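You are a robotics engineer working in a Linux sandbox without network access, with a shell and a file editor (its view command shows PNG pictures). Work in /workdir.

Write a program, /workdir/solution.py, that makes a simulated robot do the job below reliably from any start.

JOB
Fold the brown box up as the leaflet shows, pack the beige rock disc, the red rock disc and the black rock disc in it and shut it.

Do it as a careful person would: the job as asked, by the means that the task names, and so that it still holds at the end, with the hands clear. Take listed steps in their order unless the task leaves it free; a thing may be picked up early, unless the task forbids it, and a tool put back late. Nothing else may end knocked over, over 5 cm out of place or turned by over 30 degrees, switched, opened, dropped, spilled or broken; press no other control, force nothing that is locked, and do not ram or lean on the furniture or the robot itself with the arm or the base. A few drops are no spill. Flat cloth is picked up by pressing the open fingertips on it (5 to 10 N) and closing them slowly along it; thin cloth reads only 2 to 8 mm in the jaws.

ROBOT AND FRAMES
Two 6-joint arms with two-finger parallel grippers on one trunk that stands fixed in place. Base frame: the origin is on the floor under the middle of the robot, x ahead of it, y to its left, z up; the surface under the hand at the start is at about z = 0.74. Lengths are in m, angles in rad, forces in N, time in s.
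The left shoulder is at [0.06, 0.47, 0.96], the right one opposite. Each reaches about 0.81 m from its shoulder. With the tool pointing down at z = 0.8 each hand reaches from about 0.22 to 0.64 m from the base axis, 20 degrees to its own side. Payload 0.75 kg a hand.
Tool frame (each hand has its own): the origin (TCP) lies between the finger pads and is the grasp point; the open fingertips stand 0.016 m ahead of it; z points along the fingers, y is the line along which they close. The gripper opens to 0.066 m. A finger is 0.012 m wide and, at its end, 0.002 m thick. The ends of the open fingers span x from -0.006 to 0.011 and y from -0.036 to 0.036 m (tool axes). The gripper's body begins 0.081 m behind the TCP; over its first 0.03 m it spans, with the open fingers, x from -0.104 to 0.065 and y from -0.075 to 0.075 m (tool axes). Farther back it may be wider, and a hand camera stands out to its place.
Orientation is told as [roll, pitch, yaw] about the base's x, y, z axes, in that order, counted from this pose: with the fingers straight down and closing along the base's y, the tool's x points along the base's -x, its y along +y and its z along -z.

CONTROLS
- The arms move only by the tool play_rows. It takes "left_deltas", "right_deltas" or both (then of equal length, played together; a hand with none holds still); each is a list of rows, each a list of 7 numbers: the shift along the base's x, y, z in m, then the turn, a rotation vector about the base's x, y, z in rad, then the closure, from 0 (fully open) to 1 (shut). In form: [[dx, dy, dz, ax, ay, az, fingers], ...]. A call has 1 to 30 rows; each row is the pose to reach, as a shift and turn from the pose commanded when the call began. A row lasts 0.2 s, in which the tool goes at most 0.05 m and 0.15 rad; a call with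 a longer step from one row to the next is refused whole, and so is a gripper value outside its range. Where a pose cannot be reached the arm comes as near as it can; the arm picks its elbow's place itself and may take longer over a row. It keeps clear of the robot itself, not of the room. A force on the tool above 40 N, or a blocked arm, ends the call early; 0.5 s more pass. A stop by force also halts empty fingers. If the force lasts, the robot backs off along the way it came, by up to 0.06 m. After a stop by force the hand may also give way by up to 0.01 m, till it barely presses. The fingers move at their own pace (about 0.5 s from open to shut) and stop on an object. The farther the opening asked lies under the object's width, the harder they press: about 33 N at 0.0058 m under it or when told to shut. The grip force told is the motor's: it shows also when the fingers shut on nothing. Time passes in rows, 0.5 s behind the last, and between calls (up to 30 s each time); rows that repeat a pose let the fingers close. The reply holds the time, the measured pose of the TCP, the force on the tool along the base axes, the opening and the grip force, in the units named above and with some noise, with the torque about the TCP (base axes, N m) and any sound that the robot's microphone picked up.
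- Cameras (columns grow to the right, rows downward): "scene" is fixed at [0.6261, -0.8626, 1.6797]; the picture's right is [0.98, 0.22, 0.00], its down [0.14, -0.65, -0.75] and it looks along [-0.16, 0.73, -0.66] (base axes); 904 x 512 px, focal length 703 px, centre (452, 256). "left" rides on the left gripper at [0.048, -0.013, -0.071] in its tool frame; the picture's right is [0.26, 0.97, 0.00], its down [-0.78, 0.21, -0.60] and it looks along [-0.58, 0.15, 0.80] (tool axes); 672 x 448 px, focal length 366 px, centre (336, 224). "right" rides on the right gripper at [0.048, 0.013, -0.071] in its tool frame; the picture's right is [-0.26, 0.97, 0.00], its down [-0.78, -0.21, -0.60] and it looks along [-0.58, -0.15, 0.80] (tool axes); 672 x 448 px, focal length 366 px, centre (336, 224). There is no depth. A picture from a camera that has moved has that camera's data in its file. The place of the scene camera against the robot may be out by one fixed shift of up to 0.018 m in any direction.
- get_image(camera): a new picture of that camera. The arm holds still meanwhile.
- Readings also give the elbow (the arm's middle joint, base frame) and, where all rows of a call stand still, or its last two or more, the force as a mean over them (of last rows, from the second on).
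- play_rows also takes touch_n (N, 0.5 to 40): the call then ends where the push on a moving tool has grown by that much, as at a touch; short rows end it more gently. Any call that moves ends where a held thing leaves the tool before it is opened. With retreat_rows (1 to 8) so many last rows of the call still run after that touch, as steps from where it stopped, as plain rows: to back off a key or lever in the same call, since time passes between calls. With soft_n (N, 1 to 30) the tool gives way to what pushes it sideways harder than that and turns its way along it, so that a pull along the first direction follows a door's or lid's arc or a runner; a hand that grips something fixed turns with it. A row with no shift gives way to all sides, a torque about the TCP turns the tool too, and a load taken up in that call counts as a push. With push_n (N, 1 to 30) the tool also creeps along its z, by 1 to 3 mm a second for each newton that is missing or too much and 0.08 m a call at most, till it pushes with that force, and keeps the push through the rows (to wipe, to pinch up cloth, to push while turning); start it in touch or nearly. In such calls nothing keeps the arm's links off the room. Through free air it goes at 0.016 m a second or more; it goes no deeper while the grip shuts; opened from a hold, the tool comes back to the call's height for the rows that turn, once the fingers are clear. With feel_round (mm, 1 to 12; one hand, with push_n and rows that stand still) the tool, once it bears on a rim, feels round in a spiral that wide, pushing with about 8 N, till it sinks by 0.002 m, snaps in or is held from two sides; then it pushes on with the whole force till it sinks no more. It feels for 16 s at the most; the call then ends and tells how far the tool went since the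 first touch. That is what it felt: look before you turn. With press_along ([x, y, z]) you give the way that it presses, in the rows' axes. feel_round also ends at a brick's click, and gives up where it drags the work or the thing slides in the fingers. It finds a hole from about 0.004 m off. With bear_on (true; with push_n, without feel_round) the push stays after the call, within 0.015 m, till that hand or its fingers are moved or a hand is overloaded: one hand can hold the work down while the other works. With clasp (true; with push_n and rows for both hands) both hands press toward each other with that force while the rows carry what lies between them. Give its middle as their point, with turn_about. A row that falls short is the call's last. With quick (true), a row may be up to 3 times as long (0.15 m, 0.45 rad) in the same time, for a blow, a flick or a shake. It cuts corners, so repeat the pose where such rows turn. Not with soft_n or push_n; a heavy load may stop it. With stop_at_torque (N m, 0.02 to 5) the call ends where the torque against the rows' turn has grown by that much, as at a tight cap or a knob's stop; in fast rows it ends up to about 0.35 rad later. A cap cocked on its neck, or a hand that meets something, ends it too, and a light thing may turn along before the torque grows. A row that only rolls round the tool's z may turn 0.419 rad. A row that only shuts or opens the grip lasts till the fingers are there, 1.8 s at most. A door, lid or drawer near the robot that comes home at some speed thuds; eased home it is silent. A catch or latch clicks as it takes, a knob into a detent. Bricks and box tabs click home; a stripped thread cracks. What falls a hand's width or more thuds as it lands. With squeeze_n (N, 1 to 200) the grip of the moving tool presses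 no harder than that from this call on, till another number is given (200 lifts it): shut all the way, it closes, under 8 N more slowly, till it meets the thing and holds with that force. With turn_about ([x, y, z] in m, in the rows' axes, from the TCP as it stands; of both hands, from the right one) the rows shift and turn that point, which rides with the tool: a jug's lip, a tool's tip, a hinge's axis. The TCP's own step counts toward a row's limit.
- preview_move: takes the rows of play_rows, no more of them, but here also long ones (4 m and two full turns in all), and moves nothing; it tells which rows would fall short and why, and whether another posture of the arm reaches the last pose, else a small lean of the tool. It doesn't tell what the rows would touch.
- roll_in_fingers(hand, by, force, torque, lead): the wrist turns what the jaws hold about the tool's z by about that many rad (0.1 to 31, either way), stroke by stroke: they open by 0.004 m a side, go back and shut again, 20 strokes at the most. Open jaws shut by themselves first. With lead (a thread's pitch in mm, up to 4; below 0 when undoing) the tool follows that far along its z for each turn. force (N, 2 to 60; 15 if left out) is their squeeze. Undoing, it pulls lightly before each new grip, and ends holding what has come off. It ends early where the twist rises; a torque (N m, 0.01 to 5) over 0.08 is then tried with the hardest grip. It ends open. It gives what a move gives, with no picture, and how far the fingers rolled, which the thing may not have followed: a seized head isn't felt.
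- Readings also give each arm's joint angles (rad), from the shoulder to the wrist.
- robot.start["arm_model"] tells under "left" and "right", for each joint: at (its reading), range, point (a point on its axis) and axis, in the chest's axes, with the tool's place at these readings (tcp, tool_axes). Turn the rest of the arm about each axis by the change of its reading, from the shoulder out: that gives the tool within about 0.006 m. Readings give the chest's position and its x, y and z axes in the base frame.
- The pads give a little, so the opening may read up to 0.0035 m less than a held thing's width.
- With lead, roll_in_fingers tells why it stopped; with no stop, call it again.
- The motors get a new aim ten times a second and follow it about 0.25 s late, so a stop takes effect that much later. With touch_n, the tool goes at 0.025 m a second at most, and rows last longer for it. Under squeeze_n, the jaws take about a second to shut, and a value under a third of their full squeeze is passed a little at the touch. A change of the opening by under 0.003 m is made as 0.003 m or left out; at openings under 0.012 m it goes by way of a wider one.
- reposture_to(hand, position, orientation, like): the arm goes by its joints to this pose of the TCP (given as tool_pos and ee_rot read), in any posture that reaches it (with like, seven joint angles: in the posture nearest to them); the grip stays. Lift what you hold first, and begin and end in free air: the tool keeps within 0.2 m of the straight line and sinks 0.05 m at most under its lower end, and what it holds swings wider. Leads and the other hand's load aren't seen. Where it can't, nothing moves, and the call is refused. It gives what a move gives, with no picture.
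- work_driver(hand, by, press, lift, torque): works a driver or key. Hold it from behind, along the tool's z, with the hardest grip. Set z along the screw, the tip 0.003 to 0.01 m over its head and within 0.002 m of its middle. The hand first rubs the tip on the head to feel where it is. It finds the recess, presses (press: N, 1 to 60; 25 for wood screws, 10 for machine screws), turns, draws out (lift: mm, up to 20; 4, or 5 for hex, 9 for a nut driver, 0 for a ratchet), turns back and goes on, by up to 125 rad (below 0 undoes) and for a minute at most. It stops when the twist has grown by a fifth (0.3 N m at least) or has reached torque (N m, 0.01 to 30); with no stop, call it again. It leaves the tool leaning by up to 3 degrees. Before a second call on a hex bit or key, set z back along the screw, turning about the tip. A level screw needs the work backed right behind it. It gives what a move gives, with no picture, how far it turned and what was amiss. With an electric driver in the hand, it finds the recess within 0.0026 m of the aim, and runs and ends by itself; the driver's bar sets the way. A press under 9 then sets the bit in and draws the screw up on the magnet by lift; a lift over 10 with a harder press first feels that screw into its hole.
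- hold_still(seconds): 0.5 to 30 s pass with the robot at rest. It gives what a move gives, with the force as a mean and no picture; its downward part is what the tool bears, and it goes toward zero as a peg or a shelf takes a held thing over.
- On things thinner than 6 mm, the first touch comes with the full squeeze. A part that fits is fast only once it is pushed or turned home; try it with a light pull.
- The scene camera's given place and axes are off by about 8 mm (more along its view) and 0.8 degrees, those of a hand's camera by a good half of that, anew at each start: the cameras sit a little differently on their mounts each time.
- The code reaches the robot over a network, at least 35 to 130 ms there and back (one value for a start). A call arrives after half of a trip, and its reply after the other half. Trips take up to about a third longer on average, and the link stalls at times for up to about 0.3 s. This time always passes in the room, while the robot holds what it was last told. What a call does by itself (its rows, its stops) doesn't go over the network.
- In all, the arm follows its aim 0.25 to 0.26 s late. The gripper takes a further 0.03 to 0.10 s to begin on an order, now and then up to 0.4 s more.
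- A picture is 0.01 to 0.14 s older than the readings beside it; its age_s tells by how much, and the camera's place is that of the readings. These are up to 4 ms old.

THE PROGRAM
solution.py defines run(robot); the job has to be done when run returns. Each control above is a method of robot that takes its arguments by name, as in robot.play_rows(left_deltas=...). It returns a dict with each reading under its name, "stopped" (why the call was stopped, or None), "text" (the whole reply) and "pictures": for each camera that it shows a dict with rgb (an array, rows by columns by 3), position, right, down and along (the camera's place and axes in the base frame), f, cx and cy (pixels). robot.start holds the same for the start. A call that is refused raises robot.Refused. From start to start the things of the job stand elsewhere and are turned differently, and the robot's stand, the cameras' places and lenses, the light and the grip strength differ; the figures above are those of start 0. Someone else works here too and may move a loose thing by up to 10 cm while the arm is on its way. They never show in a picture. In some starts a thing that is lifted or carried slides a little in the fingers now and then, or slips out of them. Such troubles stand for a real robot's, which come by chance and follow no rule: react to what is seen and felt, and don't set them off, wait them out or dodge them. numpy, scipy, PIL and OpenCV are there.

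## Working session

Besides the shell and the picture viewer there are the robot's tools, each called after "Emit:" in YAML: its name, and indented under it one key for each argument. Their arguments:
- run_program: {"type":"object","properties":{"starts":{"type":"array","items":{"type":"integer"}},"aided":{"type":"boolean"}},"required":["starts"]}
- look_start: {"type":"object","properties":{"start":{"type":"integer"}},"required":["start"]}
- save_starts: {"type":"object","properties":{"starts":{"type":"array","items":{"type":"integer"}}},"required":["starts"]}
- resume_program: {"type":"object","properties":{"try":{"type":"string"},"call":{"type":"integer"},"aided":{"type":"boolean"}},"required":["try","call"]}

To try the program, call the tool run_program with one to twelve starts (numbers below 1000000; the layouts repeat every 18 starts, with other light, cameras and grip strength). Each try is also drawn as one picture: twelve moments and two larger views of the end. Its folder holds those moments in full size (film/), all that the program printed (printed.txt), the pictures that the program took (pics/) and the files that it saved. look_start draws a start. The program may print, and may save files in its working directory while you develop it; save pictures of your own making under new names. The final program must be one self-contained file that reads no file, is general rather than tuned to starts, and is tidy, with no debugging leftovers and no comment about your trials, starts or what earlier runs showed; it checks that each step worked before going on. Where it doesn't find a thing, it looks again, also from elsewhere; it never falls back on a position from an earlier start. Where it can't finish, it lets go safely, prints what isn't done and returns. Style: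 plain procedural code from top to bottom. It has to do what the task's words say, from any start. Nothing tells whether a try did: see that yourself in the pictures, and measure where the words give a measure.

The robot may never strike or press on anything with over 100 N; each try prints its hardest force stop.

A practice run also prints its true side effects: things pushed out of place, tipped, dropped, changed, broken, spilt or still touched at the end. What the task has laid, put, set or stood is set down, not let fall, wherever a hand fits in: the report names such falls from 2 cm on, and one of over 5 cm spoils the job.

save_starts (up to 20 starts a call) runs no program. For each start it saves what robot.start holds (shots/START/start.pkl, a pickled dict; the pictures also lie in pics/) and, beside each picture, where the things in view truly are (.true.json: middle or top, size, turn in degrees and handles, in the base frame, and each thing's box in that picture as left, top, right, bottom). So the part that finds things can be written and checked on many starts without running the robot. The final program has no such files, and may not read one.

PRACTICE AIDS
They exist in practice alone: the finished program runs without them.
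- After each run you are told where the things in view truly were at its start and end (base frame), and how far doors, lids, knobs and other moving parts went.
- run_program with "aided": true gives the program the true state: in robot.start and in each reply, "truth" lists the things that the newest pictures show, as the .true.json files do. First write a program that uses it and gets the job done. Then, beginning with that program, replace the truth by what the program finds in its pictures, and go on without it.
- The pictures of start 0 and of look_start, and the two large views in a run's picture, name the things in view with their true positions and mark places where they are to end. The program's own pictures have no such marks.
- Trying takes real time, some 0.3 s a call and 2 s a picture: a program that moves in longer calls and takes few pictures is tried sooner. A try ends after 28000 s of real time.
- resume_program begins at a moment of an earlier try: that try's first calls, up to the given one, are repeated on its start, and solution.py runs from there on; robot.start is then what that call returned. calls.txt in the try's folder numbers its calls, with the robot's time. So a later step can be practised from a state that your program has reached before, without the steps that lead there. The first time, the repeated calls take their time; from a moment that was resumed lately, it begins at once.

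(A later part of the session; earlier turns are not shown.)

```bash
cd /workdir; wc -l src/*.py; cat src/0_head.py src/1_arm.py src/2_box.py
```

```text
   92 src/0_head.py
  110 src/1_arm.py
   82 src/2_box.py
  260 src/3_sight.py
  200 src/4_look.py
  177 src/5_move.py
  517 src/6_fold.py
  277 src/7_pack.py
 1715 total
"""Folds the brown mailer box, packs the three rock discs into it and shuts it.

Places on the box are told in its own frame, in mm and degrees: the origin lies on the table under the middle of
the base, X runs to the right side wall and Y toward the lid. A hinge reads 0 when flat and 90 when folded.
Card springs back by about two fifths, so every hinge is bent well past the angle at which it has to stay.
Poses in the base frame are pairs of a position (m) and a rotation matrix.
"""
import re
from itertools import product

import cv2
import numpy as np
from scipy.optimize import least_squares
from scipy.spatial.transform import Rotation

HANDS = ('left', 'right')
OTHER = {'left': 'right', 'right': 'left'}
SIDE = {'left': 1, 'right': -1}
UP = np.array([0., 0., 1.])
TABLE = 0.74
S = {}


class Trouble(Exception):
    """A step did not go as planned."""


# ---------------------------------------------------------------- small geometry

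def sin(degrees):
    return np.sin(np.radians(degrees))


def cos(degrees):
    return np.cos(np.radians(degrees))


def unit(v):
    return np.asarray(v, float) / np.linalg.norm(v)


def turn(axis, angle):
    """Rotation by angle (rad) about a unit axis."""
    K = np.array([[0, -axis[2], axis[1]], [axis[2], 0, -axis[0]], [-axis[1], axis[0], 0]])
    return np.eye(3) + np.sin(angle) * K + (1 - np.cos(angle)) * K @ K


def from_rotvec(w):
    return Rotation.from_rotvec(w).as_matrix()


def to_rotvec(R):
    return Rotation.from_matrix(R).as_rotvec()


def axes(z, y):
    """Tool axes with the fingers along z that close along y."""
    z = unit(z)
    y = unit(np.asarray(y, float) - z * np.dot(y, z))
    return np.c_[np.cross(y, z), y, z]


def heading(azimuth):
    return np.array([cos(azimuth), sin(azimuth), 0])


def lean(azimuth, tilt):
    """Direction of fingers that point down, with their tips swung out toward the azimuth."""
    return heading(azimuth) * sin(tilt) - UP * cos(tilt)


def blend(keys, steps):
    """Straight runs through the key rows, in which no column changes by more than its step."""
    keys = np.array(keys, float)
    rows = [keys[0]]
    for a, b in zip(keys[:-1], keys[1:]):
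        n = max(1, int(np.ceil((abs(b - a) / steps).max() - 1e-9)))
        rows += [a + (b - a) * k / n for k in range(1, n + 1)]
    return rows


def between(a, b, step, swing=0.09, least=1):
    """Poses on the straight way from a (left out) to b."""
    d, w = b[0] - a[0], to_rotvec(b[1] @ a[1].T)
    n = int(max(least, np.ceil(np.linalg.norm(d) / step), np.ceil(np.linalg.norm(w) / swing)))
    return [(a[0] + d * k / n, from_rotvec(w * k / n) @ a[1]) for k in range(1, n + 1)]


def shifted(pose, by):
    return pose[0] + by, pose[1]


# ---------------------------------------------------------------- the arms

DOWN = np.diag([-1., 1., -1.])
TOOL_AT_ZERO = np.array([[0, 0, 1.], [0, 1, 0], [-1, 0, 0]])
JOINT_ZERO = np.array([0, 0, np.pi / 2, 0, 0, 0])
JOINT_RANGE = np.array([[-3.05, 3.05], [-1.815, 1.2217], [0.035, 3.106], [-3.05, 3.05], [-1.8326, 2.199], [-3.05, 3.05]])
JOINT_POINTS = np.array([[0.06, 0.47, 0.912], [0.06, 0.47, 0.96], [0.1196, 0.47, 1.26], [0.3196, 0.47, 1.26],
                         [0.4195, 0.47, 1.26], [0.5242, 0.47, 1.26], [0.6193, 0.47, 1.26]])
FRICTION = np.array([2, 13.5, 5.5, 2.5, 2.5, 2]) * 1e-3     # rad by which each joint trails its command
GIVE = np.array([0, 3, 1.8, 12, 6, 70]) * 1e-3              # rad of sag for each N m of the arm's weight
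STIFFNESS = np.array([57, 265, 227, 50, 55, 25.])           # N m / rad
TIP = np.array([0.003, 0, 0.016])
OPEN = 66.
PARK = {'left': (np.array([0.33, 0.38, 1.05]), DOWN), 'right': (np.array([0.33, -0.38, 1.05]), DOWN)}

# The hand as corner points and as balls (x, y, distance behind the fingertips[, radius]).
HULL = np.array([(a * (0.008 + 0.022 * k), b * (0.021 + 0.029 * k), 0.095 * k)
                 for k in np.linspace(0, 1, 9) for a in (1, -1) for b in (1, -1)]
                + [(x, y, d) for d in (0.092, 0.116) for x in (0.018, -0.018) for y in np.linspace(-0.072, 0.072, 5)]
                + [(-0.103, y, d) for y in (-0.024, 0.024) for d in (0.124, 0.15)]
                + [(0.054, y, d) for y in (-0.02, 0.02) for d in (0.094, 0.12)])
BALLS = np.array([(0, b * y, d, r) for b in (1, -1) for y, d, r in ((0.033, 0.003, 0.004), (0.036, 0.03, 0.013))]
                 + [(x, y, 0.062, 0.015) for y in (0.04, -0.04) for x in (-0.013, 0.013)]
                 + [(x, y, 0.11, 0.018) for x in (-0.012, 0.012) for y in (-0.06, -0.02, 0.02, 0.06)]
                 + [(-0.085, 0, 0.135, 0.036), (-0.05, 0, 0.15, 0.025), (0.05, 0, 0.1, 0.022), (0, 0, 0.15, 0.036),
                    (0, 0, 0.18, 0.04), (0, 0, 0.216, 0.045)])


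def forward(hand, q):
    """TCP position and axes, and a point on and the direction of each joint's axis."""
    s = SIDE[hand]
    home = JOINT_POINTS * [1, s, 1]
    R, t, points, directions = np.eye(3), np.zeros(3), [], []
    for point, axis, angle in zip(home, ([0, 0, -s], [0, 1, 0], [0, 1, 0], [-s, 0, 0], [0, 1, 0], [-s, 0, 0]),
                                  q - JOINT_ZERO):
        points.append(R @ point + t)
        directions.append(R @ axis)
        Q = turn(directions[-1], angle)
        R, t = Q @ R, Q @ (t - points[-1]) + points[-1]
    return R @ home[6] + t, R @ TOOL_AT_ZERO, np.array(points), np.array(directions)


def inverse(hand, pose):
    """Joint angles for a TCP pose, and the least reserve to a limit (below 0: out of reach)."""
    s = SIDE[hand]
    upper, fore, offset = 0.30586, 0.2999, np.arctan2(0.0596, 0.3)
    wrist = pose[0] - 0.1998 * pose[1][:, 2] - JOINT_POINTS[1] * [1, s, 1]
    azimuth, span = np.arctan2(wrist[1], wrist[0]), np.linalg.norm(wrist)
    d = np.clip(span, 0.05, upper + fore - 1e-4)
    shoulder = (np.pi / 2 - np.arctan2(wrist[2], np.hypot(*wrist[:2])) - offset
                - np.arccos((upper ** 2 + d ** 2 - fore ** 2) / (2 * upper * d)))
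    elbow = np.pi + offset - np.arccos((upper ** 2 + fore ** 2 - d ** 2) / (2 * upper * fore))
    M = (turn(UP, azimuth) @ turn([0, 1, 0], shoulder + elbow - np.pi / 2)).T @ pose[1] @ TOOL_AT_ZERO.T
    q = np.array([-s * azimuth, shoulder, elbow, -s * np.arctan2(M[1, 0], -M[2, 0]),
                  np.arccos(np.clip(M[0, 0], -1, 1)), -s * np.arctan2(M[0, 1], M[0, 2])])
    return q, min((q - JOINT_RANGE[:, 0]).min(), (JOINT_RANGE[:, 1] - q).min(), (upper + fore - span) * 10)


def sag(hand, q):
    """How far the arm's weight bends each joint."""
    _, R, P, A = forward(hand, q)
    masses = ((1, 0.79, 0.3 * P[1] + 0.7 * P[2]), (2, 0.32, 0.45 * P[2] + 0.55 * P[3]), (3, 0.41, (P[3] + P[4]) / 2),
              (4, 0.115, P[4] + 0.047 * R[:, 2]), (5, 0.6, P[4] + 0.11 * R[:, 2] - 0.01 * R[:, 0]))
    torque = np.zeros(6)
    for j, mass, centre in masses:
        torque[:j + 1] += (np.cross(centre - P[:j + 1], -9.81 * mass * UP) * A[:j + 1]).sum(1)
    return torque * GIVE


def joints(hand):
    return np.array(S['reading'][hand + '_joint angles'])[[0, 1, 3, 4, 5, 6]]


def tool(hand):
    """Where the hand truly is."""
    return forward(hand, joints(hand) + S['calibration'][hand][:6])[:2]


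def opening(hand):
    return S['reading'][hand + '_grip_width'] * 1e3


def on_hand(pose, points):
    return pose[0] + np.c_[points[:, :2], TIP[2] - points[:, 2]] @ pose[1].T


def arm_balls(hand, pose):
    P = forward(hand, inverse(hand, pose)[0])[2]
    forearm = P[4] + (P[2] - P[4]) * np.array([[0.25], [0.5], [0.75], [1]])
    return np.vstack([on_hand(pose, BALLS), forearm]), np.r_[BALLS[:, 3], [0.04] * 4]


def gap(hand, pose, other_pose):
    """Free space between the two arms."""
    (a, ra), (b, rb) = arm_balls(hand, pose), arm_balls(OTHER[hand], other_pose)
    return (np.linalg.norm(a[:, None] - b, axis=2) - ra[:, None] - rb).min()


def reserves(hand, pose):
    """Distance of a pose from the joint limits, the stretched wrist and the robot's own deck; 1 is plenty."""
    q, limit = inverse(hand, pose)
    P = on_hand(pose, HULL)
    off_deck = np.maximum(np.maximum(0.780 - P[:, 2], P[:, 2] - 0.837), 0)
    return limit / 0.06, (q[4] - 0.12) / 0.15, (2.7 - abs(q[3])) / 0.3, (P[:, 0] + 5 * off_deck - 0.1786).min() / 0.02


def room(hand, pose):
    return min(*reserves(hand, pose), 0.3 + gap(hand, pose, S['aim'][OTHER[hand]]) / 0.025)


# ---------------------------------------------------------------- the box

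CARD = 2.6
HALF = CARD / 2
RIM = 45.8


def make_panels():
    """For each panel of the flat blank: its parent, a point on its hinge, the hinge's axis and its outline."""
    def mirrored(half):
        return half + [(-x, y) for x, y in half[::-1]]

    panels = {
        'base': (None, (0, 0), (1, 0), mirrored([(96.5, -61.5), (96.5, 61.5)])),
        'front': ('base', (0, -61.5), (-1, 0), mirrored([(97.8, -104.7), (97.8, -64), (96.5, -61.5)])),
        'top': ('front', (0, -104.7), (-1, 0), mirrored([(94.5, -111.4), (94.5, -104.7)])),
        'inner': ('top', (0, -111.4), (-1, 0),
                  mirrored([(36.5, -153), (37.5, -155.6), (69, -155.6), (70, -152.9), (92.3, -152.9), (94.5, -111.4)])),
        'back': ('base', (0, 61.5), (1, 0), mirrored([(96.5, 61.5), (96.5, 104.7)])),
        'lid': ('back', (0, 104.7), (1, 0), mirrored([(92.6, 104.7), (92.6, 218.1)])),
        'flap': ('lid', (0, 218), (1, 0), mirrored([(86.8, 218.1), (75.6, 252.5)]))}
    for side, s in (('right', 1), ('left', -1)):
        for name, parent, point, axis, outline in (
                (side, 'base', (s * 96.5, 0), (0, -s), [(96.5, -58.3), (139.8, -58.3), (139.8, 58.3), (96.5, 58.3)]),
                (side + ' front ear', side, (0, -58.3), (-1, 0),
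                 [(99.6, -114), (128, -114), (138, -94.5), (138, -58.3), (99.6, -58.3)]),
                (side + ' back ear', side, (0, 58.3), (1, 0),
                 [(99.4, 58.3), (138, 58.3), (138, 89), (127.7, 108.7), (99.4, 108.7)]),
                (side + ' wing', 'lid', (s * 92, 0), (0, -s),
                 [(92.6, 110.9), (99, 112.2), (106, 117), (113, 124.5), (120, 135), (126.9, 148.8), (126.9, 197.7),
                  (92.6, 211.4)])):
            panels[name] = (parent, point, axis, [(s * x, y) for x, y in outline][::s])
    return {name: (parent, np.r_[point, 0.], np.r_[axis, 0.], np.array(outline, float))
            for name, (parent, point, axis, outline) in panels.items()}


PANELS = make_panels()
NAMES = list(PANELS)
HINGES = NAMES[1:]
SLOTS = [np.array([(s * x, y) for x, y in ((35, -57.2), (35, -52.8), (71.5, -52.8), (71.5, -57.2))][::s]) for s in (1, -1)]


def folded(folds):
    """Each panel's rotation and shift from the flat blank to the box frame."""
    frames = {'base': (np.eye(3), UP * HALF)}
    for name, (parent, point, axis, _) in PANELS.items():
        if parent:
            (R, t), Q = frames[parent], turn(axis, np.radians(folds.get(name, 0)))
            frames[name] = (R @ Q, t + R @ (point - Q @ point))
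    return frames


def box_axes(place=None):
    return turn(UP, (S['place'] if place is None else place)[2])


def from_box(points, place=None):
    place = S['place'] if place is None else place
    return np.asarray(points, float) @ box_axes(place).T * 1e-3 + [place[0], place[1], TABLE]


def to_box(points):
    return (points - from_box([0, 0, 0])) @ box_axes() * 1e3


def at(point, R, finger=0.):
    """Hand pose with a fingertip, so far along the tool's y, on a point of the box frame; R in the box's axes."""
    R = box_axes() @ R
    return from_box(point) - R @ (TIP + [0, finger * 1e-3, 0]), R


def on_panel(name, folds, point, z, y):
    """Like at(), with the point and the tool's axes told on the flat blank and carried along with a panel."""
    R, t = folded(folds)[name]
    return at(R @ point + t, axes(R @ z, R @ y))


def tip(hand, finger=0.):
    p, R = tool(hand)
    return to_box(p + R @ (TIP + [0, finger * 1e-3, 0]))
```

```bash
cd /workdir; cat src/4_look.py src/5_move.py
```

```text
def angles(x):
    return dict(zip(HINGES, x[3:-6]))


def view(pic, x):
    p, R = camera(pic)
    return (p, R) if pic['name'] == 'scene' else (p + x[-6:-3], from_rotvec(x[-3:]) @ R)


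def refine(pics, x, prior, spread, reaches):
    """Fits the box to pictures. x holds its place, its hinges' angles and a small shift and turn of the hand's camera."""
    def residuals(x):
        frames = folded(angles(x))
        return np.concatenate([misfit(pic, view(pic, x), x[:3], frames, match) for pic, match in zip(pics, matches)]) / 2

    for reach in reaches:
        matches = [matched(pic, view(pic, x), x[:3], angles(x), reach) for pic in pics]
        x, information, _ = descend(residuals, x, prior, spread, 0.15 * reach + 0.1, 2)
    return x, np.sqrt(np.diag(np.linalg.inv(information + np.diag(spread ** -2.))))


def measure(pics, place, before, expected):
    """Finds the box near a place; some hinges have been worked on, and lie between their former and expected angles.

    Returns the share of its edges that agree with the pictures, its place, its folds and their doubts.
    """
    def votes(x):
        return np.hstack([agreement(pic, view(pic, x), x[:3], angles(x)) for pic in pics])

    def scan(x, k, low, high):
        return max((np.r_[x[:k], angle, x[k + 1:]] for angle in np.arange(low, high, 2.)),
                   key=lambda x: votes(x)[1].sum() - 0.15 * abs(x[k] - prior[k]))

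    prior = np.r_[place, [expected.get(name, before[name]) for name in HINGES], np.zeros(6)]
    spread = np.r_[0.02, 0.02, 0.1, [10 if name in expected else 2 if name in S['loose'] else 0.01 for name in HINGES],
                   [0.0015] * 3, [0.005] * 3]
    x, _ = refine(pics, prior, prior, spread, (14, 8, 4))
    for k, name in enumerate(HINGES, 3):
        if name in expected:
            x = scan(x, k, min(before[name], prior[k]) - 16, max(before[name], prior[k]) + 17)
            prior[k] = x[k]
    x, doubt = refine(pics, x, prior, spread, (6, 4, 2))
    for k, name in enumerate(HINGES, 3):
        panel, vote = votes(x)
        if name in S['loose'] and vote[panel == NAMES.index(name)].sum() < -4:
            x = scan(x, k, -30, 110)
            prior[k], spread[k] = x[k], 10
            x, doubt = refine(pics, x, prior, spread, (4, 2))
    vote = votes(x)[1]
    return vote.clip(0).sum() / (abs(vote).sum() + 10), x[:3], angles(x), angles(doubt)


def picture(name):
    shot = call('get_image', camera=name)['pictures'][name]
    return prepared(dict(shot, joints=None if name == 'scene' else joints(name)), name)


def vantage(hand, point, distance, yaw, roll, pitch):
    """Pose from which a hand's camera looks at a point."""
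    R = from_rotvec(UP * yaw) @ Rotation.from_euler('xy', [roll, pitch]).as_matrix() @ DOWN
    sight = unit([-0.422, 0.112 * SIDE[hand], 0.921])
    return point - R @ (sight * distance + [0.048, -0.013 * SIDE[hand], -0.071]), R


def card_points():
    return carried(EDGES[:, 0], EDGES[:, 1:4], folded(S['folds']))


def box_height():
    return card_points()[:, 2].max()


def clearance(poses, behind=0.05):
    """The least free space (mm) between the box and those parts of a hand that lie so far behind its fingertips."""
    card, balls = card_points(), BALLS[BALLS[:, 2] > behind]
    return min((np.linalg.norm(to_box(on_hand(pose, balls))[:, None] - card, axis=2) - balls[:, 3:] * 1e3).min() for pose in poses)


def overlook(hand, point, distance):
    """Takes a hand's camera to where it sees a point from above, if there is a way."""
    poses = [vantage(hand, point, distance, yaw, 0, pitch) for yaw in np.arange(-3, 3, 0.4) for pitch in (0, 0.2, 0.43)]
    for pose in sorted(poses, key=lambda pose: abs(inverse(hand, pose)[0] - joints(hand)).max() + pose[1][2, 2]):
        if room(hand, pose) > 1 and min(room(hand, p) for p in route(hand, pose, box_height() + 40)) > 0.3:
            return travel(hand, pose, OPEN, box_height() + 40)


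def look(expected={}, free=True, others=()):
    """Measures the box anew. If that leaves doubts, and the left hand is free, looks again from elsewhere.

    expected holds the angles that the last piece of work should have left; others are what else may have come of it.
    """
    def best(*starts):
        guesses = [(S['folds'], expected)] + [({**S['folds'], **other}, other) for other in others]
        return max((measure(pics, start, *guess) for start in starts for guess in guesses), key=lambda found: found[0])

    for attempt in range(bool(others), 3 if free else 1):
        if attempt == 1:
            overlook('left', from_box([0, 0.7 * max(box_height() - 50, 0), 0]), 0.22 + 0.0008 * box_height())
        if attempt == 2:
            park('left')
        pics = [picture('scene'), picture('left')]
        found = best(S['place'])
        if found[0] < 0.9:
            place = search_box(pics[0], np.degrees(S['place'][2]) + np.arange(-48, 49, 3))[1]
            found = max(found, best(found[1], place), key=lambda found: found[0])
        fit, place, folds, doubt = found
        if fit > 0.85 and (attempt or all(doubt[name] < 2.5 for name in expected if name not in ('front', 'top', 'inner'))):
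            break
    if fit < 0.7:
        raise Trouble('the box cannot be made out')
    S['place'], S['folds'] = place, folds


# ---------------------------------------------------------------- seeing the table and the discs

# For each piece of work: the panels that lie flat then, and where the box has to be for both arms to reach all of it.
# That is where a x + b y + c yaw + d > 0 (mm, degrees) for each of its (a, b, c, d); the sum is about the mm to spare.
WORK = {'first side': (NAMES, [(1, 0, -2.2, -412), (-0.66, 0.74, 0, 255)]),
        'ears': (NAMES, [(0.12, -0.23, 2.5, 103), (-0.66, 0.74, -0.39, 148), (1, -0.05, 0.16, -342),
                         (-0.71, 0.53, 1.2, 238), (0, 0, -2.6, -26), (0, -1, 0, 250)]),
        'front': ([name for name in NAMES if name not in HANDS and 'ear' not in name],
                  [(0.53, -0.03, 2.2, -91), (-0.47, -0.59, -1.72, 166), (0, 1, 0, -38), (0, 0, -2.6, -42)]),
        'lid': (['base', 'back', 'lid'],
                [(-0.42, -0.85, -0.8, 234), (-0.54, 0.28, 2.08, 224), (0.78, 0.62, -0.18, -285), (0, 0, -2.6, -42)])}
PLACE_UNITS = np.array([1e3, 1e3, 180 / np.pi])


def hulls(mask, least):
    """Fills out the patches of a map that are larger than so many cells."""
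    filled = np.zeros(mask.shape, np.uint8)
    patches = cv2.morphologyEx(mask.astype(np.uint8), cv2.MORPH_OPEN, np.ones((3, 3)))
    for contour in cv2.findContours(patches, cv2.RETR_EXTERNAL, cv2.CHAIN_APPROX_SIMPLE)[0]:
        if cv2.contourArea(contour) > least:
            cv2.fillPoly(filled, [cv2.convexHull(contour)], 1)
    return filled


def depth(mask):
    """How far (mm) each cell lies inside a mask; below 0 outside."""
    inside, outside = (cv2.distanceTransform(m, cv2.DIST_L2, 5) for m in (mask, 1 - mask))
    return (inside - outside) * MAP_CELL * 1e3


def map_table(pic):
    """Brings the maps of the table's top and of the other things on it up to date."""
    table, card, bright = (from_above(pic, pic[k]) for k in ('table', 'card', 'bright'))
    S['top'] = S['top'] | hulls((table > 0.5) | footprint(['base'], S['place']), 3000)
    S['things'] = hulls((table < 0.5) & ((S['things'] > 0) | (depth(S['top']) > 10) & (card < 0.5) & (bright > 0.9)), 100)


def spare(work, places):
    """By how many mm places for a piece of work are in reach, on the table and clear of other things."""
    def least(field, names):
        x, y = EDGES[np.isin(EDGES[:, 0], [NAMES.index(name) for name in names])][::2, 1:3].T * 1e-3
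        c, s = np.cos(places[:, 2:]), np.sin(places[:, 2:])
        spots = np.dstack([places[:, :1] + c * x - s * y, places[:, 1:2] + s * x + c * y])
        return sample(field, (spots - MAP_CORNER)[..., ::-1] / MAP_CELL).min(1)

    (flat, bounds), places = WORK[work], np.atleast_2d(places)
    reach = (np.c_[places * PLACE_UNITS, np.ones(len(places))] @ np.transpose(bounds)).min(1)
    return np.min([reach, least(depth(S['top']), ['base']) + 25, -least(depth(S['things']), flat) - 3], 0)


def has_handle():
    return max(S['folds'][side] for side in HANDS) > 50


def work_place(work):
    """The best place for a piece of work; the present one if it will do."""
    map_table(picture('scene'))
    places = np.vstack([S['place'], np.mgrid[290:411:5, 45:236:5, -40:-17:2].reshape(3, -1).T / PLACE_UNITS])
    if not has_handle():
        places[:, 2] = places[0, 2]
    margin, way = spare(work, places), np.linalg.norm((places - places[0]) * [1e3, 1e3, 150], axis=1)
    return places[np.argmax(np.minimum(margin, 24) - 0.02 * way + 14 * (way == 0))]


def spot_disc(pic, colour):
    """The middle of the foot of a disc of that colour; None if the picture shows none.

    From afar, card in the shade may pass for beige, so the scene camera is not asked about the box.
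    """
    red, warm, bright = pic['red'], pic['warm'], pic['bright']
    mask = {'beige': (red > 0.25) & (red < 0.55) & (warm - 0.4 * red > 0.07), 'red': (red > 0.45) & (warm < 0.15),
            'black': (red > 0.05) & (warm < -0.06) & (bright < 0.8)}[colour]
    if pic['name'] == 'scene':
        mask &= silhouette(pic, camera(pic), S['place'], folded(S['folds'])) == 0
    lettering = cv2.getStructuringElement(cv2.MORPH_ELLIPSE, (11, 11))
    levels = [cv2.morphologyEx(from_above(pic, mask, height, 2), cv2.MORPH_CLOSE, lettering) for height in (0.004, 0.022)]
    radius = np.hypot(*(np.indices((31, 31)) - 15)) * 2
    inside, around = radius < 21, (radius > 21) & (radius < 29)
    score = cv2.filter2D(np.minimum(*levels), -1, inside / inside.sum() - around / around.sum())
    cells = np.moveaxis(np.indices(score.shape), 0, -1) * MAP_CELL / 2 + MAP_CORNER
    score *= cv2.resize(S['top'], None, fx=2, fy=2) * (np.linalg.norm(cells - JOINT_POINTS[1, :2] * [1, -1], axis=2) < 0.8)
    if score.max() < 0.6:
        return None
    peak = (score > score.max() - 0.08) & (np.linalg.norm(cells - cells[score == score.max()][0], axis=2) < 0.01)
    return np.r_[cells[peak].mean(0), TABLE + 0.004]


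# ---------------------------------------------------------------- moving

def call(name, **arguments):
    reply = getattr(S['robot'], name)(**arguments)
    if name != 'get_image':
        S['reading'] = reply
        S['clicks'] += ''.join(re.findall('heard:.*', reply['text'])).count('click')
    return reply


def row(pose, width=None, push=None, finger=0.):
    """A pose with the jaws' opening (mm) and a push (N; downward, or a vector in the box frame) of a fingertip."""
    return pose[0], pose[1], width, -UP * push if np.isscalar(push) else push, finger


def command_for(hand, pose, push=None, finger=0.):
    """What to command so that the soft, sticking joints really take a pose and push there."""
    q, limit = inverse(hand, pose)
    if limit < 0 or abs(q - inverse(hand, S['aim'][hand])[0]).max() > 1.2:
        raise Trouble(f'a pose is out of the {hand} arm\'s reach')
    bent = q.copy()
    if push is not None:
        p, R, points, directions = forward(hand, q)
        bent += np.cross(directions, p + R @ (TIP + [0, finger * 1e-3, 0]) - points) @ box_axes() @ push / STIFFNESS
    S['sense'][hand] = np.clip(S['sense'][hand] + (bent - S['bent'][hand]) / 0.003, -1, 1)
    S['bent'][hand], S['aim'][hand] = bent, pose
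    return forward(hand, bent - S['calibration'][hand][:6] - sag(hand, q) + S['bias'][hand] + FRICTION * S['sense'][hand])[:2]


def take_stock(hand):
    """Plans on from where the hand is."""
    S['aim'][hand], S['bent'][hand] = tool(hand), joints(hand) + S['calibration'][hand][:6]


def lose_commands():
    """Any stop sets the commanded poses of both hands to where they are."""
    for hand in HANDS:
        S['command'][hand] = forward(hand, joints(hand) - sag(hand, joints(hand)))[:2]
        S['adrift'].add(hand)


def closure(hand):
    return float(np.clip(1 - S['width'][hand] / OPEN, 0, 1))


def anchor(hand):
    """After a stop the commanded pose is known only roughly; this sets it anew. The hand has to be in free air."""
    p, R = S['command'][hand]
    call('reposture_to', hand=hand, position=p.tolist(), orientation=Rotation.from_matrix(R @ DOWN).as_euler('xyz').tolist(),
         like=np.insert(inverse(hand, (p, R))[0], 2, 0).tolist())
    S['adrift'].discard(hand)


def drive(paths, squeeze=None):
    """Plays a list of poses or rows for each hand, together."""
    plan, options = [{} for _ in range(max(map(len, paths.values())))], {'squeeze_n': squeeze} if squeeze else {}
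    for hand, path in paths.items():
        for k, goals in enumerate(plan):
            p, R, width, push, finger = (*path[min(k, len(path) - 1)], None, None, 0.)[:5]
            S['width'][hand] = S['width'][hand] if width is None else width
            goals[hand] = command_for(hand, (p, R), push, finger), closure(hand)
    while plan:
        rows, reached, last = {hand: [] for hand in plan[0]}, [], dict(S['command'])
        for k, goals in enumerate(plan):
            n = max(len(between(last[hand], goals[hand][0], 0.048, 0.145)) for hand in rows)
            reached += [k] * (n - 1) + [k + 1]
            for hand, (goal, fingers) in goals.items():
                rows[hand] += [(pose, fingers) for pose in between(last[hand], goal, 1, 10, n)]
                last[hand] = goal
        reply = call('play_rows', **options, **{hand + '_deltas': [
            [*(p - S['command'][hand][0]).tolist(), *to_rotvec(R @ S['command'][hand][1].T).tolist(), fingers]
            for (p, R), fingers in rows[hand][:30]] for hand in rows})
        options, played = {}, min(len(reached), 30)
        if reply['stopped']:
            kept = {hand: (S['command'][hand], closure(hand)) for hand in HANDS}
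            lose_commands()
            if 'left the tool' not in reply['stopped']:
                raise Trouble(reply['stopped'])
            played = int(re.search(r'row (\d+)', reply['stopped']).group(1))
            plan = [{**kept, **goals} for goals in plan[reached[played - 1]:] or plan[-1:] * 2]
        elif 'out of reach' in reply['text']:
            lose_commands()
            raise Trouble('an arm fell short')
        else:
            S['command'].update({hand: rows[hand][played - 1][0] for hand in rows})
            plan = plan[reached[played - 1]:]


def move(hand, pose, step=12, width=None):
    """Goes straight to a pose, so many mm in a row."""
    drive({hand: [row(p, width) for p in between(S['aim'][hand], pose, step * 1e-3) + [pose]]})


def raised(pose, high):
    return np.r_[pose[0][:2], max(pose[0][2], TABLE + high * 1e-3)], pose[1]


def route(hand, pose, high):
    """The way to a pose: up to a height (mm), across as the joints go, and down."""
    a, b = raised(S['aim'][hand], high), raised(pose, high)
    qa, qb = inverse(hand, a)[0], inverse(hand, b)[0]
    n = int(max(np.linalg.norm(b[0] - a[0]) / 0.04, abs(qb - qa).max() / 0.14)) + 1
    across = [raised(forward(hand, qa + (qb - qa) * k / n)[:2], (a[0][2] + (b[0][2] - a[0][2]) * k / n - TABLE) * 1e3)
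              for k in range(1, n)]
    return between(S['aim'][hand], a, 0.03) + across + [b] + between(b, pose, 0.025) + [pose]


def joint_error(hand):
    return np.clip(inverse(hand, S['aim'][hand])[0] - S['calibration'][hand][:6] - joints(hand), -0.02, 0.02)


def learn(hand, error):
    S['bias'][hand] = np.clip(S['bias'][hand] + error, -0.018, 0.018)


def travel(hand, pose, width=None, high=90):
    """Takes the empty hand to a pose in free air, and learns from how well it got there."""
    if hand in S['adrift']:
        move(hand, raised(S['aim'][hand], high), 25)
        anchor(hand)
    learn(hand, -0.3 * S['bias'][hand])
    drive({hand: [row(p, width if k > 2 else None) for k, p in enumerate(route(hand, pose, high))]}, 200)
    learn(hand, 0.5 * joint_error(hand))


def trim(hand):
    """Takes out what is left of the error of a hand that touches nothing."""
    for _ in range(3):
        if np.linalg.norm(tool(hand)[0] - S['aim'][hand][0]) < 0.0012:
            break
        error, sense = joint_error(hand), S['sense'][hand]
        S['sense'][hand] = np.where(abs(error) > 0.002, np.sign(error), sense)
        learn(hand, 0.7 * np.where(S['sense'][hand] * sense > 0, error, 0.5 * error))
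        drive({hand: [S['aim'][hand]] * 2})


def choose(hand, options, poses, cost=lambda *option: 0):
    """The option whose poses leave the arm the most room."""
    rated = []
    for option in options:
        path = poses(*option)
        q = np.array([inverse(hand, pose)[0] for pose in path])
        least = min(min(room(hand, pose) for pose in path), 1) - 2 * (abs(np.diff(q, axis=0)) > 2).any()
        rated.append((3 * least - cost(*option) - 0.05 * abs(q[:, 5]).max(), least, option))
    _, least, option = max(rated, default=(0, -1, None))
    if least < 0:
        raise Trouble(f'the {hand} arm has no room to work here')
    return option


def press(hand, pose, force, finger=0.):
    drive({hand: between(S['aim'][hand], pose, 0.004) + [row(pose, None, force * k, finger) for k in (0.3, 0.6, 1, 1)]})


def grip(hand, force):
    """Shuts the jaws where they are; returns what they read."""
    drive({hand: [row(S['aim'][hand], 0)] * 4}, force)
    return opening(hand)


def lift(hand, by=80, width=None):
    pose = S['aim'][hand]
    drive({hand: [row(pose, width)] * (2 if width is None else 3) + between(pose, shifted(pose, UP * by * 1e-3), 0.016)})


def park(hand):
    """Takes an empty hand away from the box."""
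    if S['aim'][hand][0][2] < TABLE + 0.05:
        lift(hand)
    if np.linalg.norm(S['aim'][hand][0] - PARK[hand][0]) > 0.03 or hand in S['adrift']:
        travel(hand, PARK[hand], OPEN, box_height() + 45)


def wait(seconds):
    call('hold_still', seconds=seconds)
```

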